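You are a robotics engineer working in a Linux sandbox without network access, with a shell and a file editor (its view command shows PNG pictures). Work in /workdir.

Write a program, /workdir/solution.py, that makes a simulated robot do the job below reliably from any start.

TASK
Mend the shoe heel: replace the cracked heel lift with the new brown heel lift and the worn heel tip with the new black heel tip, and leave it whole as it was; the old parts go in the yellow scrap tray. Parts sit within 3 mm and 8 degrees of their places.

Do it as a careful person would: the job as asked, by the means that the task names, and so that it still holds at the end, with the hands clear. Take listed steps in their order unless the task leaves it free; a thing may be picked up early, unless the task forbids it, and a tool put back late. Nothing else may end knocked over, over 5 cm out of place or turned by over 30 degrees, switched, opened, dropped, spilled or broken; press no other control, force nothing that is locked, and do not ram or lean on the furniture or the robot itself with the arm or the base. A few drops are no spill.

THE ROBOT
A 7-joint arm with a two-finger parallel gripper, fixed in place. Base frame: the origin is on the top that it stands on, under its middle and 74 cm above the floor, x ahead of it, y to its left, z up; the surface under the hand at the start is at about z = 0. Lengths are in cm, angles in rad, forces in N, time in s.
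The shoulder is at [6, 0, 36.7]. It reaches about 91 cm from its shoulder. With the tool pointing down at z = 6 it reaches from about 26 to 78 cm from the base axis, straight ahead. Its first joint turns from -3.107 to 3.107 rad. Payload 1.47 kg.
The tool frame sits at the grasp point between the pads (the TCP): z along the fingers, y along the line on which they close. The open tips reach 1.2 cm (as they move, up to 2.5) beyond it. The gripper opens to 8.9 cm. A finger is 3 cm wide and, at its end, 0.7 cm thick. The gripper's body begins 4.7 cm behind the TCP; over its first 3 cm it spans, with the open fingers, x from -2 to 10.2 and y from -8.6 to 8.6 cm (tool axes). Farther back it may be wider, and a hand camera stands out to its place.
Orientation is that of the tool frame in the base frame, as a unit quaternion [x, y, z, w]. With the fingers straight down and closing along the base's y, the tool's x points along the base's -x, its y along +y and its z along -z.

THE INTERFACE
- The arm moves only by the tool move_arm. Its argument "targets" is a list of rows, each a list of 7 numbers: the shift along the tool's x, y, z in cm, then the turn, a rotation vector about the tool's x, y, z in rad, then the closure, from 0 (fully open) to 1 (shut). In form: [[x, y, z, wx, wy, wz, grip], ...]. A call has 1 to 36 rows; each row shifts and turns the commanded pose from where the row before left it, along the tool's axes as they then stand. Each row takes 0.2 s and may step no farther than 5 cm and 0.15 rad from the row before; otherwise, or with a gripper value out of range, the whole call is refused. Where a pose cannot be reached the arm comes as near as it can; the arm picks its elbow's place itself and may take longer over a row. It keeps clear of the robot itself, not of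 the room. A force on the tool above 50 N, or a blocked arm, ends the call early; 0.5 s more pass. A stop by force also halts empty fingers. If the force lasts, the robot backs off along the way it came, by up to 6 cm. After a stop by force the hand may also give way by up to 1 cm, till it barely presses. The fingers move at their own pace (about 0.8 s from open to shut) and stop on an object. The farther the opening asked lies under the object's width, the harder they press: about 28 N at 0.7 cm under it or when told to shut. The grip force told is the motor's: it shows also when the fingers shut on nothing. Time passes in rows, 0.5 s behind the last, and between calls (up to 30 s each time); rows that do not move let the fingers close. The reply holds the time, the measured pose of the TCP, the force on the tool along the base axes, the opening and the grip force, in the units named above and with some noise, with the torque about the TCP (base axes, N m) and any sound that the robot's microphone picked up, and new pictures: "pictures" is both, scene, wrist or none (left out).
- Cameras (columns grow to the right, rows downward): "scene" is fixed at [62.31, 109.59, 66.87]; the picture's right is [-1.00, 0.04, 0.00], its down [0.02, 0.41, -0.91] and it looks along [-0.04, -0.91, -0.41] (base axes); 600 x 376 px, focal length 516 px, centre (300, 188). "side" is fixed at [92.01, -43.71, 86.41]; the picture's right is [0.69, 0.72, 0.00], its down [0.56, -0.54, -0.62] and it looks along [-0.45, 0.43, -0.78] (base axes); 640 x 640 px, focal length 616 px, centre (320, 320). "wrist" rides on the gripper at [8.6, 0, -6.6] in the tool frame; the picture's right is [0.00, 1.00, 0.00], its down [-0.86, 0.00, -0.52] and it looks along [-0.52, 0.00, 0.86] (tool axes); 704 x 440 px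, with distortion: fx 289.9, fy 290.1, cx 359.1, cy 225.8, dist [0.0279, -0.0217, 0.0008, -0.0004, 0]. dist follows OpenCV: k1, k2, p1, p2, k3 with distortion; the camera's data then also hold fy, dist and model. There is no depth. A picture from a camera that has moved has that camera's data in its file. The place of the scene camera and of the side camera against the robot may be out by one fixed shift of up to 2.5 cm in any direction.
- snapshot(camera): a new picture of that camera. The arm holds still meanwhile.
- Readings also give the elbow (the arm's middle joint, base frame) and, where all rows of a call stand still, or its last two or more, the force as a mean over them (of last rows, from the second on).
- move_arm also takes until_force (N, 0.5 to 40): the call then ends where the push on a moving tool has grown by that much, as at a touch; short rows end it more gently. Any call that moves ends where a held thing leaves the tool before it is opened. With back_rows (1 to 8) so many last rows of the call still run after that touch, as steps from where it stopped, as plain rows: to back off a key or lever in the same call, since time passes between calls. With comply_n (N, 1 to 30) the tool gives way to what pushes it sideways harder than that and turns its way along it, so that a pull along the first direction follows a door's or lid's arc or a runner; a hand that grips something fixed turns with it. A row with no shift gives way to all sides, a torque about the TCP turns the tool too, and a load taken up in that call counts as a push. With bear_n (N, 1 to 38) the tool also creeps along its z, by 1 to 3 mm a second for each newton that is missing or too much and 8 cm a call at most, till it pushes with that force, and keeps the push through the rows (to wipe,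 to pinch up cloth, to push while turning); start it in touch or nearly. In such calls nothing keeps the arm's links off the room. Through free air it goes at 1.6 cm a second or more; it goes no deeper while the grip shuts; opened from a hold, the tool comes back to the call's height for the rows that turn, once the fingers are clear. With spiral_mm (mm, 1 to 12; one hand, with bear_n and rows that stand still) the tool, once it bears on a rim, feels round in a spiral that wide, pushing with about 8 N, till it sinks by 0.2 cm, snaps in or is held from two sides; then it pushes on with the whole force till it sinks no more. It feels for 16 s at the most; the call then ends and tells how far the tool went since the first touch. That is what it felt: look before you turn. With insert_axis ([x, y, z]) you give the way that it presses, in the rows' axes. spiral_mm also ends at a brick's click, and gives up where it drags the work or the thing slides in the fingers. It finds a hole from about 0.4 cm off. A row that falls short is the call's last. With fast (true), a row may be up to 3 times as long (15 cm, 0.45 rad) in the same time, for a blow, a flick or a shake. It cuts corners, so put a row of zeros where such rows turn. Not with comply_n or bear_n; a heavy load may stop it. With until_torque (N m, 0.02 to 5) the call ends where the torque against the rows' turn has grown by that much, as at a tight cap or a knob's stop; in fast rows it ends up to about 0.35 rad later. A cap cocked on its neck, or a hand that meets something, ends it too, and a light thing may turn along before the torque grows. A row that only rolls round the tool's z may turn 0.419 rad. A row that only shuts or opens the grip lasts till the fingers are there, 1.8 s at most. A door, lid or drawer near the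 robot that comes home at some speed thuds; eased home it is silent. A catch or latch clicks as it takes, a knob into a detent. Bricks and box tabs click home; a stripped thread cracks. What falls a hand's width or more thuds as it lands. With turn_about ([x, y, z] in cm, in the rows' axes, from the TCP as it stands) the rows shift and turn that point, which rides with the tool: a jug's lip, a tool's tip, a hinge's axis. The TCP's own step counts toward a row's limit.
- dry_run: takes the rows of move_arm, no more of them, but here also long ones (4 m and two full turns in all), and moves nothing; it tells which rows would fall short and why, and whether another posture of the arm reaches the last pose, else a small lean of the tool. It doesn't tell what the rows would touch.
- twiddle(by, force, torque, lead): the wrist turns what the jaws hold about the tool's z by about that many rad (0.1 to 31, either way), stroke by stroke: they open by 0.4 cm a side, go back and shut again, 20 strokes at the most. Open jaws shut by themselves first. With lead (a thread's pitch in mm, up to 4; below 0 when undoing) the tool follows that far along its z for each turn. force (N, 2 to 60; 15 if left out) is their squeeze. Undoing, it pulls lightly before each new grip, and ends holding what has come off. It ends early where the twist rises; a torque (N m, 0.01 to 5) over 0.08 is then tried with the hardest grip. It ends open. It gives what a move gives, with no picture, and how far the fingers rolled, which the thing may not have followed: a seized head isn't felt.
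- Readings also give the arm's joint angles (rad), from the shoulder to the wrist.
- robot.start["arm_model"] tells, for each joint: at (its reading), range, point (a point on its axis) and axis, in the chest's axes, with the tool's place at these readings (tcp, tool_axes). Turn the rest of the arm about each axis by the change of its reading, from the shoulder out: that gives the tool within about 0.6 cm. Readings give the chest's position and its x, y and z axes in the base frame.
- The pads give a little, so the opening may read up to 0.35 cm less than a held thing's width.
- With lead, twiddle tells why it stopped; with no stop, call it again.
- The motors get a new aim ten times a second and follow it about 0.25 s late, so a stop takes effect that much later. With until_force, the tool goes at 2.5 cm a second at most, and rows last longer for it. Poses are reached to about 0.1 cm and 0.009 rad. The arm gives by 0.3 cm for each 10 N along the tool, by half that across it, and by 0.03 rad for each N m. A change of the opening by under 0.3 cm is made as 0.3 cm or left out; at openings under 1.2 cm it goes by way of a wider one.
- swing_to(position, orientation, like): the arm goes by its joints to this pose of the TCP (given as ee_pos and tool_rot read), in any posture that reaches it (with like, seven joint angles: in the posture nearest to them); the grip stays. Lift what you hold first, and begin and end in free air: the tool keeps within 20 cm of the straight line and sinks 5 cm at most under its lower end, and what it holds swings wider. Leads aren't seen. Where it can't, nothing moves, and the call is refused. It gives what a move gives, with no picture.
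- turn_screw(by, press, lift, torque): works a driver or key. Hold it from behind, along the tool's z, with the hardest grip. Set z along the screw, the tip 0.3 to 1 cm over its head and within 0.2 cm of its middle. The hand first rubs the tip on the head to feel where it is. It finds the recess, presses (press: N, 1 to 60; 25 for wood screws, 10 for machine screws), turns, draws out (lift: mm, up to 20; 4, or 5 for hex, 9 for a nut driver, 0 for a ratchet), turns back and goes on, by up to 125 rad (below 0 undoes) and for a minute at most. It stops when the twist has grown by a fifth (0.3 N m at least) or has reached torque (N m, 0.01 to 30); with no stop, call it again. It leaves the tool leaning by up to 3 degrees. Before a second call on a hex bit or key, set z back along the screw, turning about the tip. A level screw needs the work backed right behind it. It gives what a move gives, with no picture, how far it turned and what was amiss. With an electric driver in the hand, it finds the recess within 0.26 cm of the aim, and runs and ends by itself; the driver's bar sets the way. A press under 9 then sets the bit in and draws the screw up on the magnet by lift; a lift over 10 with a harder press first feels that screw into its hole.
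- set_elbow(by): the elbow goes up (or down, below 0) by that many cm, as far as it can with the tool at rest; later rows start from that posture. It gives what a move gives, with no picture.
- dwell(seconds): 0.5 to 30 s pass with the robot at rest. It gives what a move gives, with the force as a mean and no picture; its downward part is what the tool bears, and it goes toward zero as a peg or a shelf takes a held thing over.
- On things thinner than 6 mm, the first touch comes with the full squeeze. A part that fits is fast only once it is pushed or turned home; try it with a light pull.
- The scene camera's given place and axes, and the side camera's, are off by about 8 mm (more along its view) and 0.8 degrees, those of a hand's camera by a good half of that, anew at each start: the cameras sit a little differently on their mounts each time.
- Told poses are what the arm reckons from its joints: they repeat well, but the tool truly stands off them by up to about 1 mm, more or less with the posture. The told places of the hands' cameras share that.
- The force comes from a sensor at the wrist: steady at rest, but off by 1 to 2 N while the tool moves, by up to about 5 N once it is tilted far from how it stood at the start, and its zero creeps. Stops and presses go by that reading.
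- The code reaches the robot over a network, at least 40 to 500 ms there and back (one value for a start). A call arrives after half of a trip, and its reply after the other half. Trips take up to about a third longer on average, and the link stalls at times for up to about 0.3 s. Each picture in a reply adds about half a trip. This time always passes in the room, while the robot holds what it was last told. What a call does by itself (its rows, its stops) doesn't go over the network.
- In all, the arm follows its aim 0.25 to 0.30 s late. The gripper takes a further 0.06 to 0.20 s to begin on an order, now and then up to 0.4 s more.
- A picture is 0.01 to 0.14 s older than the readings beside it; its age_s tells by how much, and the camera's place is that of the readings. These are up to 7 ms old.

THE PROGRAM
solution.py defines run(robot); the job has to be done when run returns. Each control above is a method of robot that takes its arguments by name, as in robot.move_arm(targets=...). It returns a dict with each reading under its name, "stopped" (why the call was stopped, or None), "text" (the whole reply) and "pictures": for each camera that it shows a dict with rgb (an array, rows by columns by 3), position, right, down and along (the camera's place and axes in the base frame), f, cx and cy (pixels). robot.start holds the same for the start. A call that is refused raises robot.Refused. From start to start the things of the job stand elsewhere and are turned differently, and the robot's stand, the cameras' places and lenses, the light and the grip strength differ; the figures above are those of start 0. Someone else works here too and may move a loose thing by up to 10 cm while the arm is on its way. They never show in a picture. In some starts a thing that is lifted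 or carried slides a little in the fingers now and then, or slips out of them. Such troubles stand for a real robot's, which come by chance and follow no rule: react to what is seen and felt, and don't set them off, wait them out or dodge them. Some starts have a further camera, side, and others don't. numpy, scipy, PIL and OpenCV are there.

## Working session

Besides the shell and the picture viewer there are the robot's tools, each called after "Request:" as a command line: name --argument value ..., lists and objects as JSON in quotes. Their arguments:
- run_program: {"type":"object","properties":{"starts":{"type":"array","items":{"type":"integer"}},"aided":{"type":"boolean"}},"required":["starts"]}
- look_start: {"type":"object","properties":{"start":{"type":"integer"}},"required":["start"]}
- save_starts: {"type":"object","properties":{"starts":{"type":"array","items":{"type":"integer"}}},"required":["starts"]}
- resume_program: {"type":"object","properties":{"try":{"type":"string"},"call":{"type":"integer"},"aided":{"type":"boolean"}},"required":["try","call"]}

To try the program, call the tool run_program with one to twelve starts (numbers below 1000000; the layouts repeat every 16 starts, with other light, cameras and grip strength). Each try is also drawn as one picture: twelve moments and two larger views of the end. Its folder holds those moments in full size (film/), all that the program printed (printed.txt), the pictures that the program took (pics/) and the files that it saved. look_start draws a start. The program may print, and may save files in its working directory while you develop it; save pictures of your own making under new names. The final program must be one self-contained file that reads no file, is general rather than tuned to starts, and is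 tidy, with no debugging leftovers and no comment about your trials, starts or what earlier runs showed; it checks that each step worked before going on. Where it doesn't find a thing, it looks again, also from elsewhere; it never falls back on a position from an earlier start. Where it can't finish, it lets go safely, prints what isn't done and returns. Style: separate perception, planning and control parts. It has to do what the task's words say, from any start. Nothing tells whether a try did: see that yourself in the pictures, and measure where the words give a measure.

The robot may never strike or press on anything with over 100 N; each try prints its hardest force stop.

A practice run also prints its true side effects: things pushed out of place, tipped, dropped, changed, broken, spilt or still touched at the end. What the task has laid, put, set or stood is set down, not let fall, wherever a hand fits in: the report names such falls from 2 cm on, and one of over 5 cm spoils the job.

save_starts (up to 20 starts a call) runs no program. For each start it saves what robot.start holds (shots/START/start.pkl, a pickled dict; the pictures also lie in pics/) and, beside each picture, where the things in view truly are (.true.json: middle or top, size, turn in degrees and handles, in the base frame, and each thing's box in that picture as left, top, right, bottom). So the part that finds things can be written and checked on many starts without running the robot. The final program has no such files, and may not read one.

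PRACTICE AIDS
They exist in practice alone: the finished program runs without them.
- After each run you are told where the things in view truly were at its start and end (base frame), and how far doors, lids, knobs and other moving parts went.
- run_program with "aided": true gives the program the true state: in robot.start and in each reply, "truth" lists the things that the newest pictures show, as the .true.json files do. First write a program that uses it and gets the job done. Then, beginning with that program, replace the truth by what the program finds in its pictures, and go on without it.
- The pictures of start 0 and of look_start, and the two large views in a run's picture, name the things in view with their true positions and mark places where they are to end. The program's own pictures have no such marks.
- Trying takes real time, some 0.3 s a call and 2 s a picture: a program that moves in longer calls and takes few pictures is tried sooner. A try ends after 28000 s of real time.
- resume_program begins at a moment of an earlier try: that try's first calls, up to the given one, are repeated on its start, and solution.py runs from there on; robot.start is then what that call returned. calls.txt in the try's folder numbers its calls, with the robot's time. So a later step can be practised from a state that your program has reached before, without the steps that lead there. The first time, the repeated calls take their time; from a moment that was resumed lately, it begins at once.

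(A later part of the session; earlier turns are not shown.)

```bash
cd /workdir && cat src/p3*.py src/p4*.py
```

```text
def edge_field(view, grid):
    """Colour edges of a view on a level grid: their strength (0 to 1) times the cos and sin of twice
    their normal's direction, the brightness slope along x and y, and where the grid is in sight."""
    step = grid[0, 1, 0] - grid[0, 0, 0]
    image, seen = view.read(view.log, view.project(grid))
    image = cv2.GaussianBlur(image, (0, 0), max(0.1 / step, 0.6))
    dy, dx = np.gradient(image, step, axis=(0, 1))
    xx, yy, xy = (dx * dx).mean(axis=-1), (dy * dy).mean(axis=-1), (dx * dy).mean(axis=-1)
    size = np.sqrt(xx + yy) + 1e-6
    weight = seen / (size * (size + 0.25))
    return weight * (xx - yy), weight * 2 * xy, dx.sum(axis=-1), dy.sum(axis=-1), seen


def find_outlines(views, part, foot, centre, half, yaws=None, step=0.15, count=1):
    """The level poses, with their scores and the best first, at which the part's silhouette lies on
    edges in the views. The part's underside is at the height `foot`."""
    bins = 36
    margin = int(np.ceil(3.8 / step))
    low = level_grid(centre, half + margin * step, step, foot)
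    evidence = np.zeros((bins,) + low.shape[:2], np.float32)
    weight = np.zeros_like(evidence)
    for view in views:
        bottom, top = edge_field(view, low), edge_field(view, low + THICKNESS * UP)
        towards = (view.origin - low).astype(np.float32)
        for k in range(bins):
            angle = 2 * np.pi * k / bins
            side_shows = part.dark & (towards @ heading(angle).astype(np.float32) > 0)
            cos, sin, dx, dy, seen = (np.where(side_shows, b, t) for b, t in zip(bottom, top))
            aligned = cos * np.cos(2 * angle) + sin * np.sin(2 * angle)
            against = part.dark & (dx * np.cos(angle) + dy * np.sin(angle) < 0)
            evidence[k] += np.where(against, 0.25 * aligned, aligned)
            weight[k] += seen
    evidence /= np.maximum(weight, 1)

    size = low.shape[0] - 2 * margin
    best, best_yaw = np.full((size, size), -1.0, np.float32), np.zeros((size, size))
    for yaw in np.radians(np.arange(0, 360, 7.5)) if yaws is None else yaws:
        cells = np.round(part.outline @ about_z(yaw).T / step).astype(int) + margin
        kinds = np.round((part.facing + yaw) * bins / (2 * np.pi)).astype(int) % bins
        score = sum(evidence[k, r:r + size, c:c + size] for k, (c, r, _) in zip(kinds, cells)) / len(cells)
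        best_yaw[score > best] = yaw
        best = np.maximum(best, score)

    found = []
    for _ in range(count):
        row, column = np.unravel_index(best.argmax(), best.shape)
        found.append((np.array([*low[row + margin, column + margin, :2], best_yaw[row, column]]),
                      float(best[row, column])))
        cv2.circle(best, (int(column), int(row)), int(2.5 / step), -1.0, -1)
    return found


@dataclass
class Fit:
    """Where a part is: the middle of its underside, its axes, and how well the pictures agree."""
    foot: np.ndarray
    axes: np.ndarray
    support: float = 0.0        # share of the outline in sight that lies on an edge
    in_sight: float = 0.0       # share of the outline that is in sight
    propped: bool = False       # it rests on another part or on a rim

    @property
    def pose(self):
        return np.array([self.foot[0], self.foot[1], np.arctan2(self.axes[1, 0], self.axes[0, 0])])

    def carry(self, points):
        return np.asarray(points, float) @ self.axes.T + self.foot

    def moved(self, change):
        """Shifted along its own axes, then turned about them."""
        return Fit(self.carry(change[:3]), self.axes @ Rotation.from_rotvec(change[3:]).as_matrix())


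def level_fit(pose, foot):
    return Fit(at_height(pose, foot), about_z(pose[2]))


class Outline:
    """A part's predicted outline in one view, and the edges that the picture has across it."""

    def __init__(self, view, part, fit, mount, span, holes):
        self.view = view
        self.points, normals = part.outline.copy(), np.array([heading(a) for a in part.facing])
        eye = (view.camera(mount)[0] - fit.foot) @ fit.axes
        side_shows = part.dark & (((eye - self.points) * normals).sum(axis=1) > 0)
        self.points[~side_shows, 2] = THICKNESS
        ring = np.array([heading(a) for a in np.arange(8) * np.pi / 4])
        for x in HOLE_PLACES if holes else ():
            self.points = np.r_[self.points, HOLE_RADIUS * ring + (x, 0.0, THICKNESS)]
            normals = np.r_[normals, ring]
        dark_inside = part.dark | (np.arange(len(normals)) >= len(part.outline))

        self.pixels = view.project(fit.carry(self.points), mount)
        ahead, outside = (view.project(fit.carry(self.points + 0.05 * way), mount) - self.pixels
                          for way in (np.cross(UP, normals), normals))
        along = ahead / np.linalg.norm(ahead, axis=1, keepdims=True)
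        outside -= along * (outside * along).sum(axis=1, keepdims=True)
        self.across = outside / np.linalg.norm(outside, axis=1, keepdims=True)

        steps = int(max(span * np.linalg.norm(outside, axis=1).max() / 0.05, 2.0) * 2) + 1
        offsets = np.arange(-steps - 1, steps + 2) / 2
        line = self.pixels[:, None] + offsets[:, None] * self.across[:, None]
        profile = sum(view.read(view.smooth, line + k * along[:, None])[0] for k in (-1.4, 0.0, 1.4)) / 3
        change = profile[:, 2:] - profile[:, :-2]
        self.offsets = offsets[1:-1]
        self.slope = np.linalg.norm(change, axis=-1)
        self.strength = self.slope / (profile[:, 1:-1].mean(axis=-1) + 30)
        self.strength[dark_inside[:, None] & (change.sum(axis=-1) < 0)] *= 0.2
        self.in_sight = view.read(view.smooth, line[:, steps - 3:steps + 6])[1].all(axis=1)

    def shifts(self, fit, mount):
        """How far outward, in pixels, each point moves if the part and the camera stand like this."""
        return ((self.view.project(fit.carry(self.points), mount) - self.pixels) * self.across).sum(axis=1)

    def agreement(self, shifts):
        """For each row of shifts, the summed edge strength that the outline would then lie on."""
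        columns = np.clip(np.round(2 * (shifts - self.offsets[0])).astype(int), 0, len(self.offsets) - 1)
        return np.sqrt(self.strength)[np.arange(len(self.points)), columns] @ self.in_sight

    def edges(self):
        """The offset of the best edge near each point, and whether there is one."""
        inner, offsets = self.slope[:, 1:-1], self.offsets[1:-1]
        peaks = (inner >= self.slope[:, :-2]) & (inner > self.slope[:, 2:])
        merit = peaks * self.strength[:, 1:-1] / (1 + (offsets / 1.5) ** 2)
        rows, pick = np.arange(len(inner)), merit.argmax(axis=1)
        before, at, after = (self.slope[rows, pick + k] for k in range(3))
        offset = offsets[pick] + 0.25 * (before - after) / np.minimum(before - 2 * at + after, -1e-6)
        found = self.in_sight & peaks[rows, pick] & (self.strength[rows, pick + 1] > 0.035)
        return np.where(found, offset, 0.0), found


def play(along=1.0, across=1.0, height=0.0, roll=0.0, pitch=0.0, turn=0.2):
    """How far a part may stand from a guess: along its own axes, then about them."""
    return np.array([along, across, height, roll, pitch, turn])


def settle(views, part, guess, leeway, holes):
    """The pose near a guess at which the part's outline agrees best with the views' edges."""
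    steps = np.array([0.06, 0.06, 0.12, 1.0, 1.0, 0.025])
    counts = np.minimum(leeway / steps * (1, 1, 2, 0, 0, 1), (6, 6, 4, 0, 0, 4)).astype(int)
    trials = steps * list(product(*(range(-count, count + 1) for count in counts)))
    score = 0.0
    for view in views:
        outline = Outline(view, part, guess, None, 0.8, holes)
        score += outline.agreement(trials @ [outline.shifts(guess.moved(0.01 * e), None) / 0.01 for e in np.eye(6)])
    return guess.moved(trials[np.argmax(score * (1 - 0.4 * trials[:, 2] ** 2))])


def fit_part(views, part, guess, leeway, holes=False, mount_error=np.zeros(6), sightings=None):
    """Fits the part's outline to the edges in the views. `leeway` and `mount_error` tell how far off
    the guess and the hand camera's told place may be; the latter is then corrected too. `sightings`
    are fits to the single views, to begin from where these disagree."""
    spread = np.r_[leeway, mount_error]
    free = spread > 0
    mount = views[0].mount

    def unpack(values):
        change = np.zeros(12)
        change[free] = values * spread[free]
        return guess.moved(change[:6]), mount + change[6:]

    def misses(values):
        fit, trial = unpack(values)
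        return np.concatenate([outline.shifts(fit, trial) for outline in outlines]) - offsets

    values = np.zeros(free.sum())
    starts, trial = sightings or [settle(views, part, guess, leeway, holes)] * len(views), mount
    for softness in ((1000.0, 2.0, 1.0), (1.0, 0.7), (0.7, 0.5)):
        outlines = [Outline(view, part, start, trial, 0.1, holes) for view, start in zip(views, starts)]
        offsets, found = map(np.concatenate, zip(*(outline.edges() for outline in outlines)))
        for soft in softness:
            weights = found / np.sqrt(1 + (misses(values) / soft) ** 2)
            values = least_squares(lambda v: np.r_[weights * misses(v), v], values, method="lm").x
        fit, trial = unpack(values)
        starts = [fit] * len(views)
    in_sight = np.concatenate([outline.in_sight for outline in outlines])
    fit.support = float((found & (np.abs(misses(values)) < 1.0)).sum() / max(in_sight.sum(), 1))
    fit.in_sight = float(in_sight.mean())
    mount[:] = trial
    return fit


def convincing(part, fit):
    """The holes confirm a lift even where a shadow blurs much of its outline."""
    return fit.in_sight > 0.3 and fit.support > (0.4 if part.has_holes else 0.6)


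def appearance(view, fit, table):
    """A part's top against the table: brightness, redness, yellowness, how much lighter the place of
    wear is, and how strongly the places of the holes stand out. None if it is not in sight."""
    face = level_grid((0.0, 0.0), 2.0, 0.1, THICKNESS).reshape(-1, 3)
    face = face[np.hypot(np.maximum(face[:, 0], 0.0), face[:, 1]) < 1.9]
    colour, seen = view.colour_at(fit.carry(face))
    if seen.mean() < 0.8:
        return None
    light = colour[:, 0]
    wear = np.median(light[np.hypot(face[:, 0] - 1.0, face[:, 1]) < 0.9]) - np.median(light[face[:, 0] < -0.6])
    holes = []
    for x in HOLE_PLACES:
        radius = np.hypot(face[:, 0] - x, face[:, 1])
        rim = np.median(light[(radius > 0.45) & (radius < 0.7)])
        holes.append(np.percentile(np.abs(light[radius < 0.3] - rim), 80))
    return np.array([*(np.median(colour[seen], axis=0) - table), wear, np.mean(holes)])


def shows_holes(view, fit, table):
    look = appearance(view, fit, table)
    return look is not None and look[-1] > 0.24


def identify(views, fit, table):
    """Which parts may be the one that shows at a fitted place. An upturned tip has holes, like a lift."""
    looks = [look for look in (appearance(view, fit, table) for view in views) if look is not None]
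    if not looks:
        return []
    light, red, yellow, wear, holes = np.median(looks, axis=0)
    if red > 0.15 and yellow < red + 0.02 and light < -0.25:
        return [BROWN]
    if abs(red) > 0.12 or abs(yellow) > 0.3:
        return []
    if wear > 0.27:
        return [WORN]
    if yellow > 0.02:
        return [CREAM] if light > -0.55 and holes > 0.15 else []
    if light < -0.6 and (holes < 0.2 or yellow < -0.07):
        return [BLACK]
    return [CRACKED, WORN] if light < -0.05 and holes > 0.2 else []


def find_parts(views, table, heel, tray, centre, half):
    """The loose parts that lie level on the table or in the tray near a point, as {part: fit}."""
    step = 0.2 if half > 15 else 0.15
    candidates = [(score, shape, pose) for shape in (BROWN, CREAM)
                  for pose, score in find_outlines(views, shape, 0.15, centre, half + 1.5, step=step, count=6)
                  if np.abs(pose[:2] - centre[:2]).max() < half and score > (0.65 if on_plate(pose, heel) else 0.45)]
    found = {}
    for _, shape, pose in sorted(candidates, key=lambda candidate: -candidate[0]):
        if any(apart(fit.foot, pose) < 3.0 for fit in found.values()):
            continue
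        floor = floor_under(pose, heel, tray)
        fit = fit_part(views, shape, level_fit(pose, floor), play(height=0.2))
        fits = {part: fit_part(views, part, level_fit(fit.pose, floor), play(), part.has_holes)
                for part in identify(views, fit, table)}
        part = max(fits, key=lambda part: fits[part].support + 0.15 * part.has_holes, default=None)
        if part is not None and part not in found and convincing(part, fits[part]):
            found[part] = fits[part]
    return found


def find_propped(views, part, table, centre, half):
    """The part near a point in views from several sides, if it lies on another part or leans on a rim."""
    fits = []
    for pose, _ in find_outlines(views, part, THICKNESS, centre, half, count=1 if half < 3 else 4):
        fit = level_fit(pose, THICKNESS)
        sightings = [find_near(view, part, fit, part.has_holes) for view in views]
        for starts in (sightings, None):
            fit = fit_part(views, part, fit, play(height=0.5, roll=0.3, pitch=0.3), part.has_holes, sightings=starts)
        if fit.support > 0.55 and fit.in_sight > 0.5 and part in identify(views, fit, table):
            fits.append(fit)
    best = max(fits, key=lambda fit: fit.support, default=None)
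    if best is None or best.axes[2, 2] > np.cos(0.14) and best.foot[2] < 0.78:
        return None
    return replace(best, propped=True)


def find_heel_tip(view, rough):
    """The worn tip in one view from a camera whose place is not yet corrected, or None."""
    yaws = rough[2] + np.radians(np.arange(-15, 16, 3))
    trials = [(find_outlines([view], WORN, foot, rough, 3.0, yaws, step=0.1)[0], foot)
              for foot in HEEL_TOP - THICKNESS + np.linspace(-1.2, 1.2, 7)]
    (pose, score), foot = max(trials, key=lambda trial: trial[0][1])
    fit = fit_part([view], WORN, level_fit(pose, foot), play(height=0.25))
    return fit if score > 0.55 and fit.support > 0.65 else None


def calibrate(views, sightings, top):
    """Corrects the hand camera's place from views of the worn tip, and gives the tip's fit."""
    views[0].mount[:] = 0.0
    return fit_part(views, WORN, level_fit(sightings[0].pose, top - THICKNESS), play(height=0.03),
                    mount_error=(0.3, 0.3, 0.4, 0.006, 0.006, 0.006), sightings=sightings)


def find_near(view, part, expected, holes):
    """The part in one view, at the height where it is expected and within a centimetre of that place."""
    yaws = expected.pose[2] + np.radians(np.arange(-18, 19, 3))
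    pose, _ = find_outlines([view], part, expected.foot[2], expected.foot, 1.0, yaws, step=0.08)[0]
    fits = [fit_part([view], part, guess, play(), holes) for guess in (expected, level_fit(pose, expected.foot[2]))]
    return max(fits, key=lambda fit: fit.support)


def find_held(view, part, expected):
    """A squarely held part. The pads centre it, so it can only have slid or tipped between them."""
    leeway = play(across=0.12, height=0.12, pitch=0.03, turn=0.02)
    fits = [fit_part([view], part, expected.moved([ahead, 0, 0, 0, 0, 0]), leeway, part.has_holes)
            for ahead in (0.0, -0.6, 0.6)]
    fits = [fit for fit in fits if abs((fit.foot - expected.foot) @ expected.axes[:, 1]) < 0.25]
    best = max(fits, key=lambda fit: fit.support, default=None)
    if best is None or best.support < 0.5:
        return expected
    slide = (best.foot - expected.foot) @ expected.axes * (1, 0, 1)
    return Fit(expected.carry(slide), expected.axes, best.support, best.in_sight)


def hide_shoe(view, heel):
    for start, end in zip(SHOE[:-1], SHOE[1:]):
        view.hide(place([(x, side * (half + 0.2), z) for x, half, *heights in (start, end)
                         for side in (1, -1) for z in heights], heel))
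    view.hide(place(np.r_[BROWN.outline + 9 * UP, BROWN.outline + HEEL_TOP * UP], heel))


def stereo_points(views):
    """Points of the room, triangulated from features that two views share."""
    sift = cv2.SIFT_create(contrastThreshold=0.02)
    features = [sift.detectAndCompute(cv2.cvtColor(view.rgb, cv2.COLOR_RGB2GRAY), view.clear) for view in views]
    points = [np.zeros((0, 3))]
    for i, j in combinations(range(len(views)), 2):
        (keys_i, codes_i), (keys_j, codes_j) = features[i], features[j]
        base = views[j].origin - views[i].origin
        if min(len(keys_i), len(keys_j)) < 2 or np.linalg.norm(base) < 5:
            continue
        pairs = [first for first, second in cv2.BFMatcher().knnMatch(codes_i, codes_j, k=2)
                 if first.distance < 0.75 * second.distance]
        if not pairs:
            continue
        a = views[i].rays([keys_i[pair.queryIdx].pt for pair in pairs])
        b = views[j].rays([keys_j[pair.trainIdx].pt for pair in pairs])
        normal = np.cross(a, b)
        sine = np.maximum(np.linalg.norm(normal, axis=1), 1e-6)
        along_a = (np.cross(base, b) * normal).sum(axis=1) / sine ** 2
        along_b = (np.cross(base, a) * normal).sum(axis=1) / sine ** 2
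        good = (np.abs(normal @ base) / sine < 0.3) & (sine > 0.05) & (np.minimum(along_a, along_b) > 10)
        points.append((views[i].origin + along_a[:, None] * a)[good])
    return np.concatenate(points)


def find_board(views, heel):
    """Points that cover the largest flat thing standing on the table, such as the leaflet."""
    points = stereo_points(views)
    local = unplace(points, heel)
    on_shoe = (np.abs(local[:, 1]) < 6) & (np.abs(local[:, 0] + 10) < 15)
    points = points[(points[:, 2] > 2) & (points[:, 2] < 32) & ~on_shoe & (np.hypot(*points[:, :2].T) > 22)]
    best = np.zeros((0, 3))
    if len(points) >= 3:
        for a, b, c in points[np.random.default_rng(0).integers(len(points), size=(500, 3))]:
            normal = np.cross(b - a, c - a)
            size = np.linalg.norm(normal)
            if size > 10 and abs(normal[2]) < 0.85 * size:
                near = points[np.abs((points - a) @ normal) < 0.6 * size]
                best = max(best, near, key=len)
    if len(best) < 12:
        return np.zeros((0, 3))
    middle = np.median(best, axis=0)
    best = best[np.linalg.norm(best - middle, axis=1) < 30]
    normal = np.linalg.svd(best - best.mean(axis=0), full_matrices=False)[2][2]
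    sideways = np.cross(UP, normal) / np.hypot(*normal[:2])
    upward = np.cross(normal, sideways)
    across, height = (best - middle) @ sideways, best[:, 2]
    u, z = np.meshgrid(np.arange(across.min() - 3, across.max() + 3.5), np.arange(0, max(height.max() + 3, 27)))
    return middle + np.outer(u, sideways) + np.outer((z - middle[2]) / upward[2], upward)


class TableTop:
    """Where the table top is round a point, and which spots of it are bare."""

    def __init__(self, views, colour, centre):
        step = 0.5
        grid = level_grid(centre, 40.0, step, 0.0)
        votes, count = np.zeros(grid.shape[:2]), np.zeros(grid.shape[:2])
        for view in views:
            shown, seen = view.colour_at(grid)
            tint = shown - colour
            votes += seen & (np.hypot(tint[..., 1], tint[..., 2]) < 0.075) & (tint[..., 0] > -0.6)
            count += seen
        alike = ((votes >= 2) & (votes > 0.7 * count)).astype(np.uint8)
        _, labels = cv2.connectedComponents(alike)
        around = labels[(np.linalg.norm(grid - at_height(centre, 0.0), axis=-1) < 18) & (alike > 0)]
        bare = labels == (np.bincount(around).argmax() if len(around) else -1)
        depth = cv2.distanceTransform(np.pad(bare, 1).astype(np.uint8), cv2.DIST_L2, 5)[1:-1, 1:-1]
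        self.spots = grid[::4, ::4].reshape(-1, 3)
        self.bare_radius = step * depth[::4, ::4].ravel()
        self.outline = cv2.convexHull(np.r_[grid[bare][:, :2], [centre[:2]]].astype(np.float32))

    def inside(self, point):
        """How far a point lies within the table's edges."""
        return cv2.pointPolygonTest(self.outline, (float(point[0]), float(point[1])), True)
```

```bash
cd /workdir && cat src/p5*.py src/p6*.py
```

```text
# ==================================================================================================
# Planning
# ==================================================================================================

TRAVEL_HEIGHT = 19.0            # of the TCP: a held part clears the shoe
SURVEY_HEIGHT = 36.0
TIP_GAP = 0.15                  # between the fingertips and what the gripped part lies on
GRIP_SHIFT = 0.7                # the pads sit this far towards the flat end, on the straight sides
TURNING_LEANS = (1.0, -0.87)    # from the first to the second, a held part swings past upright
TURNED_HEIGHT = 3.7             # of that part's middle, with the hand camera just clear of the table


@dataclass
class Hand:
    """A pose of the tool, and the opening that goes with it."""
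    tcp: np.ndarray
    yaw: float
    lean: float = 0.0
    opening: float = FULL_OPENING

    @property
    def axes(self):
        return tool_axes(self.yaw, self.lean)

    @property
    def steep(self):
        return abs(self.lean) > 0.7

    def eased(self):
        """Without a steep lean."""
        return replace(self, lean=0.0) if self.steep else self

    def shifted(self, offset):
        return replace(self, tcp=self.tcp + offset)

    def backed(self, rise):
        """Drawn back along the fingers, or straight up from a steep lean, until it stands `rise` higher."""
        way = self.eased().axes[:, 2]
        return self.shifted(way * rise / way[2])

    def raised_to(self, z):
        return self.backed(z - self.tcp[2])

    def tip_height(self, opening):
        """Height of the fingertips' lowest corner."""
        return self.tcp[2] - finger_reach(opening) * np.cos(self.lean) - 1.5 * abs(np.sin(self.lean))


@dataclass
class Grip:
    """A held part, and its fit in the tool's axes."""
    part: Part
    foot: np.ndarray
    axes: np.ndarray

    @classmethod
    def of(cls, part, fit, tcp, axes):
        return cls(part, (fit.foot - tcp) @ axes, axes.T @ fit.axes)

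    def fit(self, tcp, axes):
        return Fit(tcp + axes @ self.foot, axes @ self.axes)

    def hand_for(self, pose, foot, lean=0.0, opening=FULL_OPENING):
        """The tool pose that brings the part to a level pose with its underside at `foot`."""
        yaw = pose[2] - self.fit(np.zeros(3), tool_axes(0.0, lean)).pose[2]
        return Hand(at_height(pose, foot) - tool_axes(yaw, lean) @ self.foot, yaw, lean, opening)


def with_margin(points, margin):
    """Points as obstacles: rows of x, y, z and the distance to keep from each."""
    return np.c_[points, np.full(len(points), margin)]


def shoe_points(heel):
    points = []
    for x in np.arange(SHOE[0, 0], SHOE[-1, 0], 0.5):
        half, top, under = shoe_profile(x)
        points += [(x, y, top) for y in np.linspace(-half, half, 9)]
        points += [(x, y, z) for y in (-half, half) for z in np.arange(under, top, 0.8)]
    points += [(x, y, z) for x, y, _ in BROWN.outline for z in np.linspace(10.0, HEEL_TOP, 5)]
    start, end, half, height = PLATE
    points += list(product(np.linspace(start, end, 29), np.linspace(-half, half, 20), [height]))
    points += [((start + end) / 2, 0.0, z) + 2.6 * heading(a) for a in np.arange(0, 6.2, 0.3) for z in range(1, 6)]
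    return place(points, heel)


def tray_points(tray):
    x, y = TRAY_HALF
    rim = [(u, side * y) for u in np.linspace(-x, x, 27) for side in (1, -1)]
    rim += [(side * x, v) for v in np.linspace(-y, y, 35) for side in (1, -1)]
    return place([(u, v, z) for u, v in rim for z in (1.0, TRAY_RIM)], tray)


def part_points(part, fit):
    return fit.carry(np.r_[part.outline, 0.5 * part.outline[::3]] + THICKNESS * UP)


def clearance(hand, obstacles):
    """Least gap between the obstacles and the space that the gripper sweeps as it comes along its
    fingers to the pose."""
    inner, reach = hand.opening / 2, finger_reach(hand.opening - 1.2)
    # Boxes in the tool's axes, open to the back: x from, x to, |y| from, |y| to, front.
    boxes = np.array([(-1.5, 1.5, inner - 0.6, inner + 0.75, reach),
                      (-1.5, 1.5, inner - 0.6, inner + 1.35, reach - 1.0),
                      (-1.5, 1.5, -1.0, inner + 1.8, -1.5),
                      (-1.2, 1.2, -1.0, inner + 3.2, -3.0),
                      (-1.2, 1.2, -1.0, min(inner + 4.7, 8.7), -4.3),
                      (-2.4, 2.4, -1.0, 5.1, -4.6),
                      (-3.2, 3.2, -1.0, 5.1, -7.5),
                      (-3.8, 3.8, -1.0, 5.1, -11.5),
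                      (-5.7, 0.0, -1.6, 1.6, -7.9),
                      (7.2, 11.2, -1.4, 1.4, -6.3),
                      (0.0, 7.2, -1.4, 1.4, -8.5),
                      (-5.5, 5.5, -5.5, 5.5, -15.0),
                      (-12.0, 12.0, -12.0, 12.0, -20.0)], np.float32)[:, :, None]
    near = obstacles[np.hypot(*(obstacles[:, :2] - hand.tcp[:2]).T) < 16 + 24 * hand.steep + obstacles[:, 2] / 2]
    x, y, z = ((near[:, :3] - hand.tcp) @ hand.axes).T.astype(np.float32)
    y = np.abs(y)
    gaps = np.stack([np.maximum(boxes[:, 0] - x, x - boxes[:, 1]), np.maximum(boxes[:, 2] - y, y - boxes[:, 3]),
                     z - boxes[:, 4]])
    distance = np.sqrt((np.maximum(gaps, 0) ** 2).sum(axis=0)) + np.minimum(gaps.max(axis=0), 0)
    return float(np.min(distance - near[:, 3], initial=10.0))


def spare_reach(hand):
    """How much farther the arm could stretch at this pose."""
    fingers = hand.axes[:, 2]
    wrist = hand.tcp - 24.7 * fingers - SHOULDER
    outward = wrist - (wrist @ fingers) * fingers
    return 64.9 - np.linalg.norm(wrist - 7.6 * outward / np.linalg.norm(outward))


def reachable(hand):
    """Whether the arm reaches the pose, and the way down to it. Steep fingers have to point outward."""
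    radius = np.hypot(*hand.tcp[:2])
    if hand.steep and (radius < 48 or hand.axes[:, 2] @ heading(bearing(hand.tcp)) < 0.35):
        return False
    return (min(spare_reach(hand), spare_reach(hand.raised_to(TRAVEL_HEIGHT))) > 0.7
            and radius > 28.5 and abs(wrap(bearing(hand.tcp) - hand.yaw)) < 2.95)


def within_reach(hand, spare=1.5):
    """The pose itself, or the nearest one towards the shoulder or away from it that the arm reaches."""
    outward = heading(bearing(hand.tcp))
    hand = hand.shifted(outward * max(27.0 + 2 * spare - np.hypot(*hand.tcp[:2]), 0.0))
    for _ in range(5):
        hand = hand.shifted(-outward * max(spare - spare_reach(hand), 0.0))
    return hand


def fits_in(hand, obstacles, gap):
    return reachable(hand) and clearance(hand, obstacles) > gap


def passing_height(start, end, board):
    """The height at which the hand goes from one point to another: over the board, if it is near."""
    tall = board[board[:, 2] > TRAVEL_HEIGHT - 6, :2]
    gap = min(np.linalg.norm(tall - point[:2], axis=1).min(initial=99.0) for point in np.linspace(start, end, 15))
    return TRAVEL_HEIGHT if gap > 13.0 else board[:, 2].max() + 5.0


def square_grasp(part, fit):
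    """Across the part's width with the camera at its flat end: the grip that suits the heel."""
    yaw = fit.pose[2] + np.pi
    height = TIP_GAP + finger_reach(part.width)
    return Hand(fit.foot + GRIP_SHIFT * heading(yaw) + height * UP, yaw, 0.0, part.width + 1.2)


def pinch_pose(part, fit, turn, lean=0.0, slide=0.0):
    """A pinch with the camera turned from the part's round end, and the pads slid towards the camera."""
    yaw = fit.pose[2] + turn
    outline = part.outline @ fit.axes.T
    along, across = outline @ heading(yaw), outline @ heading(yaw + np.pi / 2)
    under_pads = across[np.abs(along - slide) < 2.0]
    width = np.ptp(under_pads)
    middle = fit.foot + slide * heading(yaw) + (under_pads.max() - width / 2) * heading(yaw + np.pi / 2)
    hand = Hand(middle, yaw, lean, width + 1.0)
    hand = hand.shifted(-hand.axes @ (-1.65 * lean, 0.0, finger_reach(width)))
    lower_side = fit.foot[2] - abs(fit.axes[:, 2] @ hand.axes[:, 1]) * width / 2
    return hand.shifted((lower_side + TIP_GAP + 0.2 * fit.propped - hand.tip_height(width)) * UP)


def turning_grasp(part, fit):
    """Across the part's width, with the hand leaning far over its flat end."""
    return pinch_pose(part, fit, 0.0, TURNING_LEANS[0], -1.2)


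def plan_pinch(part, fit, obstacles, may_lean):
    """The best grasp that there is room for, or None. Leaning fingers ride up a slanted edge, so
    they only close along the part's own axes."""
    styles = [(turn, 0) for turn in range(0, 360, 10)]
    if may_lean:
        styles += [(axis + off, lean) for axis in (0, 90, 180, 270) for off in (0, 5, -5)
                   for lean in (10, -10, 20, -20, 30, -30)]
    rated = []
    for (turn, lean), slide in product(np.radians(styles), (0.0, 0.5, -0.5)):
        hand = pinch_pose(part, fit, turn, lean, slide)
        if fits_in(hand, obstacles, 0.0):
            doubt = 1.15 * abs(lean) + abs(slide) * (0.2 + abs(lean)) + 0.3 * abs(np.sin(2 * turn))
            doubt += 2.0 * abs(fit.axes[:, 2] @ hand.axes[:, 1])
            rated.append((min(clearance(hand, obstacles), 1.0) - doubt, hand))
    return best_of(rated)


def best_of(rated):
    return max(rated, key=lambda entry: entry[0])[1] if rated else None


def pressing_poses(fit, obstacles):
    """Poses with the shut fingertips on a part's top, the best first."""
    rated = []
    for yaw, lean, spot in product(np.radians(range(0, 360, 20)), np.radians((0, 12, -12, 25, -25)),
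                                   ((0, 0), (1, 0), (-1, 0), (0, 1), (0, -1))):
        hand = Hand(fit.carry([*spot, THICKNESS]), yaw, lean, 0.0)
        hand = hand.shifted(-hand.axes @ (-1.5 * np.sign(lean), 0.0, finger_reach(0.0)))
        if fits_in(hand, obstacles, 0.1):
            rated.append((min(clearance(hand, obstacles), 1.2) - abs(lean) - 0.3 * np.hypot(*spot), hand))
    return [hand for _, hand in sorted(rated, key=lambda entry: -entry[0])[:40]]


def plan_drag(part, fit, obstacles, table_top):
    """Where to press on a part that cannot be gripped as it lies, and the stroke that slides it
    towards the nearest place where it can; (None, None) if there is none."""
    beside = cKDTree(obstacles[np.abs(obstacles[:, 2] - fit.foot[2] - 1.4) < 1.0, :2])

    def room(point):
        return min(beside.query(point[:2])[0], table_top.inside(point), 3.3)

    presses = pressing_poses(fit, obstacles)
    for distance, angle in product((2, 4, 6, 8, 11, 14), np.radians(range(0, 360, 15))):
        way = heading(angle)
        goal = Fit(fit.foot + distance * way, fit.axes)
        if (all(room(fit.foot + gone * way) > room(fit.foot) - 0.2 for gone in range(1, distance + 1))
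                and any(fits_in(pinch_pose(part, goal, k * np.pi / 2), obstacles, 0.6) for k in range(4))):
            stroke = min(distance + 0.5, 4.0) * way
            for hand in presses:
                if all(fits_in(hand.shifted(share * stroke), obstacles, 0.1) for share in (0.5, 1.0)):
                    return hand, stroke
    return None, None


def plan_parking(grip, hand, table_top, obstacles, heel, next_grasp=square_grasp, foot=0.0):
    """The tool pose that lays the held part on bare table, where there is room for the next grasp."""
    spots, bare = table_top.spots, table_top.bare_radius
    room = cKDTree(obstacles[:, :2]).query(spots[:, :2])[0]
    radius = np.hypot(*spots[:, :2].T)
    merit = np.minimum(bare, 9.0) + np.minimum(room, 10.0) - 0.12 * np.hypot(*(spots[:, :2] - heel[:2]).T)
    usable = np.flatnonzero((bare > 3.5) & (room > 4.0) & (radius > 35) & (radius < 70))
    rated = []
    for count, k in enumerate(sorted(usable, key=lambda k: -merit[k])):
        for yaw in bearing(spots[k]) + np.radians(np.arange(0, 360, 45)):
            pose = np.array([*spots[k, :2], yaw])
            hands = grip.hand_for(pose, foot, hand.lean, hand.opening), next_grasp(grip.part, level_fit(pose, 0.0))
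            gap = min(clearance(h, obstacles) if reachable(h) else 0.0 for h in hands)
            if gap > 0.5:
                rated.append((merit[k] + min(gap, 4.0) - 0.3 * abs(wrap(hands[0].yaw - hand.yaw)), hands[0]))
        if rated and count > 25:
            break
    return best_of(rated)


def plan_scrapping(grip, hand, tray, obstacles, contents):
    """The tool pose that lays the held part on the tray's floor, beside what lies there already."""
    rated = []
    for along, turn in product((-3.6, -1.8, 0.0, 1.8, 3.6), np.radians(range(0, 360, 15))):
        spot = place([0.0, along, 0.0], tray)
        target = grip.hand_for([*spot[:2], tray[2] + turn], TRAY_FLOOR, hand.lean, hand.opening)
        if fits_in(target, obstacles, -0.2):
            space = min([apart(spot, fit.foot) - 6.0 for fit in contents], default=abs(along) - 3.0)
            rated.append((min(clearance(target, obstacles), 1.2) + min(space, 0.6)
                          - 0.05 * abs(wrap(target.yaw - hand.yaw)), target))
    return best_of(rated)


def survey_poses(centre):
    """Two stereo pairs of views that look at a point of the table from opposite sides."""
    outward = bearing(centre)
    return [within_reach(Hand(at_height(centre, SURVEY_HEIGHT) + back * heading(yaw) + out * heading(outward), yaw))
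            for yaw in (outward - np.pi / 2, outward + np.pi / 2) for back, out in ((10, -4), (2, 4))]


def viewing_pose(point, height, turn, heel, board):
    """Above a point of the table, with the camera on the side away from the shoe."""
    x = np.clip(unplace(at_height(point, 0.0), heel)[0], SHOE[0, 0] + 4, 0.0)
    away = at_height(point, 0.0) - place([x, 0.0, 0.0], heel)
    outward = bearing(point)
    yaw = outward + np.clip(wrap(np.arctan2(away[1], away[0]) + turn - outward), -2.7, 2.7)
    hand = within_reach(Hand(at_height(point, height) + heading(yaw), yaw))
    while clearance(hand, with_margin(board, 2.0)) < 0:
        hand = within_reach(hand.backed(1.5))
    return hand


# ==================================================================================================
# Control
# ==================================================================================================

class Dropped(Exception):
    """The held part has left the fingers."""


class Arm:
    """Moves the tool through poses in the base frame, and notices when a held part is lost."""

    def __init__(self, robot):
        self.robot = robot
        self.mount = np.zeros(6)
        self.board = np.zeros((0, 3))   # points on what stands taller than the travelling height
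        self.grip, self.held_width = None, 0.0
        self._read(robot.start)
        self.aim, self.aim_axes = self.tcp.copy(), self.axes.copy()
        self.closure = float(np.clip(1 - self.opening / FULL_OPENING, 0, 1))

    def _read(self, reply):
        self.tcp = np.array(reply["ee_pos"], float)
        self.axes = Rotation.from_quat(reply["tool_rot"]).as_matrix()
        self.force = np.array(reply["wrist_force"], float)
        self.opening = float(reply["opening"])
        self.joints = np.array(reply["joint angles"], float)
        self.stopped = reply.get("stopped")
        self.heard = " ".join(line for line in reply.get("text", "").splitlines() if line.startswith("heard"))

    @property
    def hand(self):
        """The commanded pose."""
        closing, fingers = self.aim_axes[:, 1], self.aim_axes[:, 2]
        yaw = np.arctan2(closing[0], -closing[1])
        return Hand(self.aim.copy(), yaw, np.arctan2(fingers @ heading(yaw), -fingers[2]), self.opening)

    @property
    def held(self):
        """Where the held part is."""
        return self.grip.fit(self.tcp, self.axes)

    def _send(self, rows, **options):
        """Runs rows of shift and turn, and keeps track of the commanded pose."""
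        start = self.aim.copy()
        self._read(self.robot.move_arm(targets=[[*map(float, row), self.closure] for row in rows], **options))
        for row in rows:
            self.aim = self.aim + self.aim_axes @ row[:3]
            self.aim_axes = self.aim_axes @ Rotation.from_rotvec(row[3:]).as_matrix()
        way = self.aim - start
        if self.stopped and "on the row" in self.stopped and way @ way > 1e-9:
            self.aim = start + way * ((self.tcp - start) @ way) / (way @ way)
        elif self.stopped:
            self.aim, self.aim_axes = self.tcp.copy(), self.axes.copy()
        if np.linalg.norm(self.force) < 2.5:
            lag = self.tcp - self.aim
            self.aim += lag - np.clip(lag, -0.09, 0.09)
            lag = Rotation.from_matrix(self.axes @ self.aim_axes.T).as_rotvec()
            self.aim_axes = Rotation.from_rotvec(lag - np.clip(lag, -0.007, 0.007)).as_matrix() @ self.aim_axes
        if self.grip and (self.opening < self.held_width - 0.9 or "left the tool" in (self.stopped or "")):
            raise Dropped

    def move(self, target, step=3.0, guard=None):
        """Goes straight to a pose, turning the way that the last joint allows. False if stopped."""
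        now = self.hand
        roll = self.joints[6] + wrap(bearing(now.tcp) - now.yaw - self.joints[6])
        turn = wrap(bearing(target.tcp) - bearing(now.tcp)) - (wrap(bearing(target.tcp) - target.yaw) - roll)
        if abs(wrap(turn)) < 0.3:
            turn = wrap(turn)
        swing = np.hypot(turn, target.lean - now.lean)
        count = max(1, int(np.ceil(max(np.linalg.norm(target.tcp - now.tcp) / step, swing / 0.13) - 1e-6)))
        rows, tcp, axes = [], self.aim, self.aim_axes
        for share in np.arange(1, count + 1) / count:
            ahead = Hand(now.tcp + share * (target.tcp - now.tcp), now.yaw + share * turn,
                         now.lean + share * (target.lean - now.lean))
            ahead = within_reach(ahead, spare=0.3)
            rows.append(np.r_[(ahead.tcp - tcp) @ axes, Rotation.from_matrix(axes.T @ ahead.axes).as_rotvec()])
            tcp, axes = ahead.tcp, ahead.axes
        rows.append(np.zeros(6))
        options = {} if guard is None else {"until_force": guard}
        for first in range(0, len(rows), 36):
            self._send(rows[first:first + 36], **options)
            if self.stopped:
                return False
        return True

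    def shift(self, offset, step=3.0, guard=None):
        return self.move(self.hand.shifted(offset), step, guard)

    def is_at(self, hand):
        return np.linalg.norm(self.tcp - hand.tcp) < 0.35

    def rise(self, height=TRAVEL_HEIGHT):
        """Draws back along the fingers, if the tool is lower than the height."""
        if self.aim[2] < height - 0.3:
            self.move(self.hand.raised_to(height), step=2.0)

    def unwind(self):
        """High over the table, swings the arm into its usual posture, with the elbow on top."""
        hand = within_reach(Hand(at_height(self.aim, SURVEY_HEIGHT), self.hand.yaw), spare=4.0)
        self.move(hand)
        outward = bearing(hand.tcp)
        try:
            self._read(self.robot.swing_to(position=hand.tcp.tolist(),
                                           orientation=Rotation.from_matrix(hand.axes).as_quat().tolist(),
                                           like=[outward, 0.3, 0.0, 2.0, 0.0, 1.0, wrap(outward - hand.yaw)]))
        except self.robot.Refused:
            return
        self.aim, self.aim_axes = self.tcp.copy(), self.axes.copy()

    def fly(self, target):
        """Goes over everything on the table to a pose that is at least at travelling height."""
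        self.rise()
        if self.hand.steep:
            self.move(self.hand.eased())
        if abs(self.joints[2]) > 1.5 and not self.grip:
            self.unwind()
        height = passing_height(self.aim, target.tcp, self.board)
        self.rise(height)
        if target.tcp[2] < height - 0.3 or target.steep:
            self.move(within_reach(target.eased().raised_to(height)))
        return self.move(target) and self.is_at(target)

    def travel(self, target):
        """Flies to a pose, or to above it and then down along the fingers, feeling for anything in the
        way. False if it did not get there."""
        above = target.raised_to(max(target.tcp[2], TRAVEL_HEIGHT))
        if not self.fly(above):
            self.unwind()
            if not self.fly(above):
                return False
        return self.is_at(target) or self.move(target, step=0.5, guard=7.0) and self.is_at(target)

    def lower(self, distance, guard):
        """Sinks gently until something is touched. False if nothing is within the distance."""
        return not self.shift(-distance * UP, step=0.1, guard=guard)

    def feel_round(self):
        """Bears down lightly and circles until the held part sinks in. False if it does not."""
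        self._send([np.zeros(6)] * 4, bear_n=10.0, spiral_mm=5.0)
        return bool(self.stopped)

    def open(self, width):
        self.grip = None
        self.closure = float(np.clip(1 - width / FULL_OPENING, 0, 1))
        self._send([np.zeros(6)] * 2)

    def shut(self):
        self.open(0.0)

    def hold(self, grip):
        self.grip, self.held_width = grip, self.opening

    def touch(self, point, yaw):
        """The height of a surface near a point, felt with the shut fingers; None if none is felt."""
        self.shut()
        reach = finger_reach(0.0)
        if not (self.travel(Hand(point + (reach + 1.2) * UP, yaw)) and self.lower(2.4, guard=3.0)):
            return None
        return self.tcp[2] - reach

    def strain(self, sign, limit, sound):
        """Pulls up (sign 1) or presses down (-1) harder step by step, giving way to side forces,
        until the sound is heard or the force falls away. False if the limit comes first."""
        start, peak = self.aim[2], 0.0
        while abs(self.aim[2] - start) < 3.5:
            load = -sign * self.force[2]
            if load > limit:
                return False
            if peak > 6.0 and load < 0.4 * peak or sign > 0 and load < 3.0 and self.tcp[2] - start > 0.7:
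                return True
            peak = max(peak, load)
            aside = np.clip(self.force / 60, -0.15, 0.15) * (np.abs(self.force) > 2.0) * (1, 1, 0)
            finished = self.shift(aside + sign * (0.2 if load < limit - 8 else 0.1) * UP)
            if sound in self.heard:
                return True
            if not finished:
                return False
        return False

    def look(self):
        """A picture from the hand camera, with the fingers marked as hiding what is behind them."""
        view = View(self.robot.snapshot(camera="wrist")["pictures"]["wrist"], self.mount)
        view.hide_fingers(self.tcp, self.axes, self.opening, 0.15 if self.mount.any() else 0.5)
        return view
```

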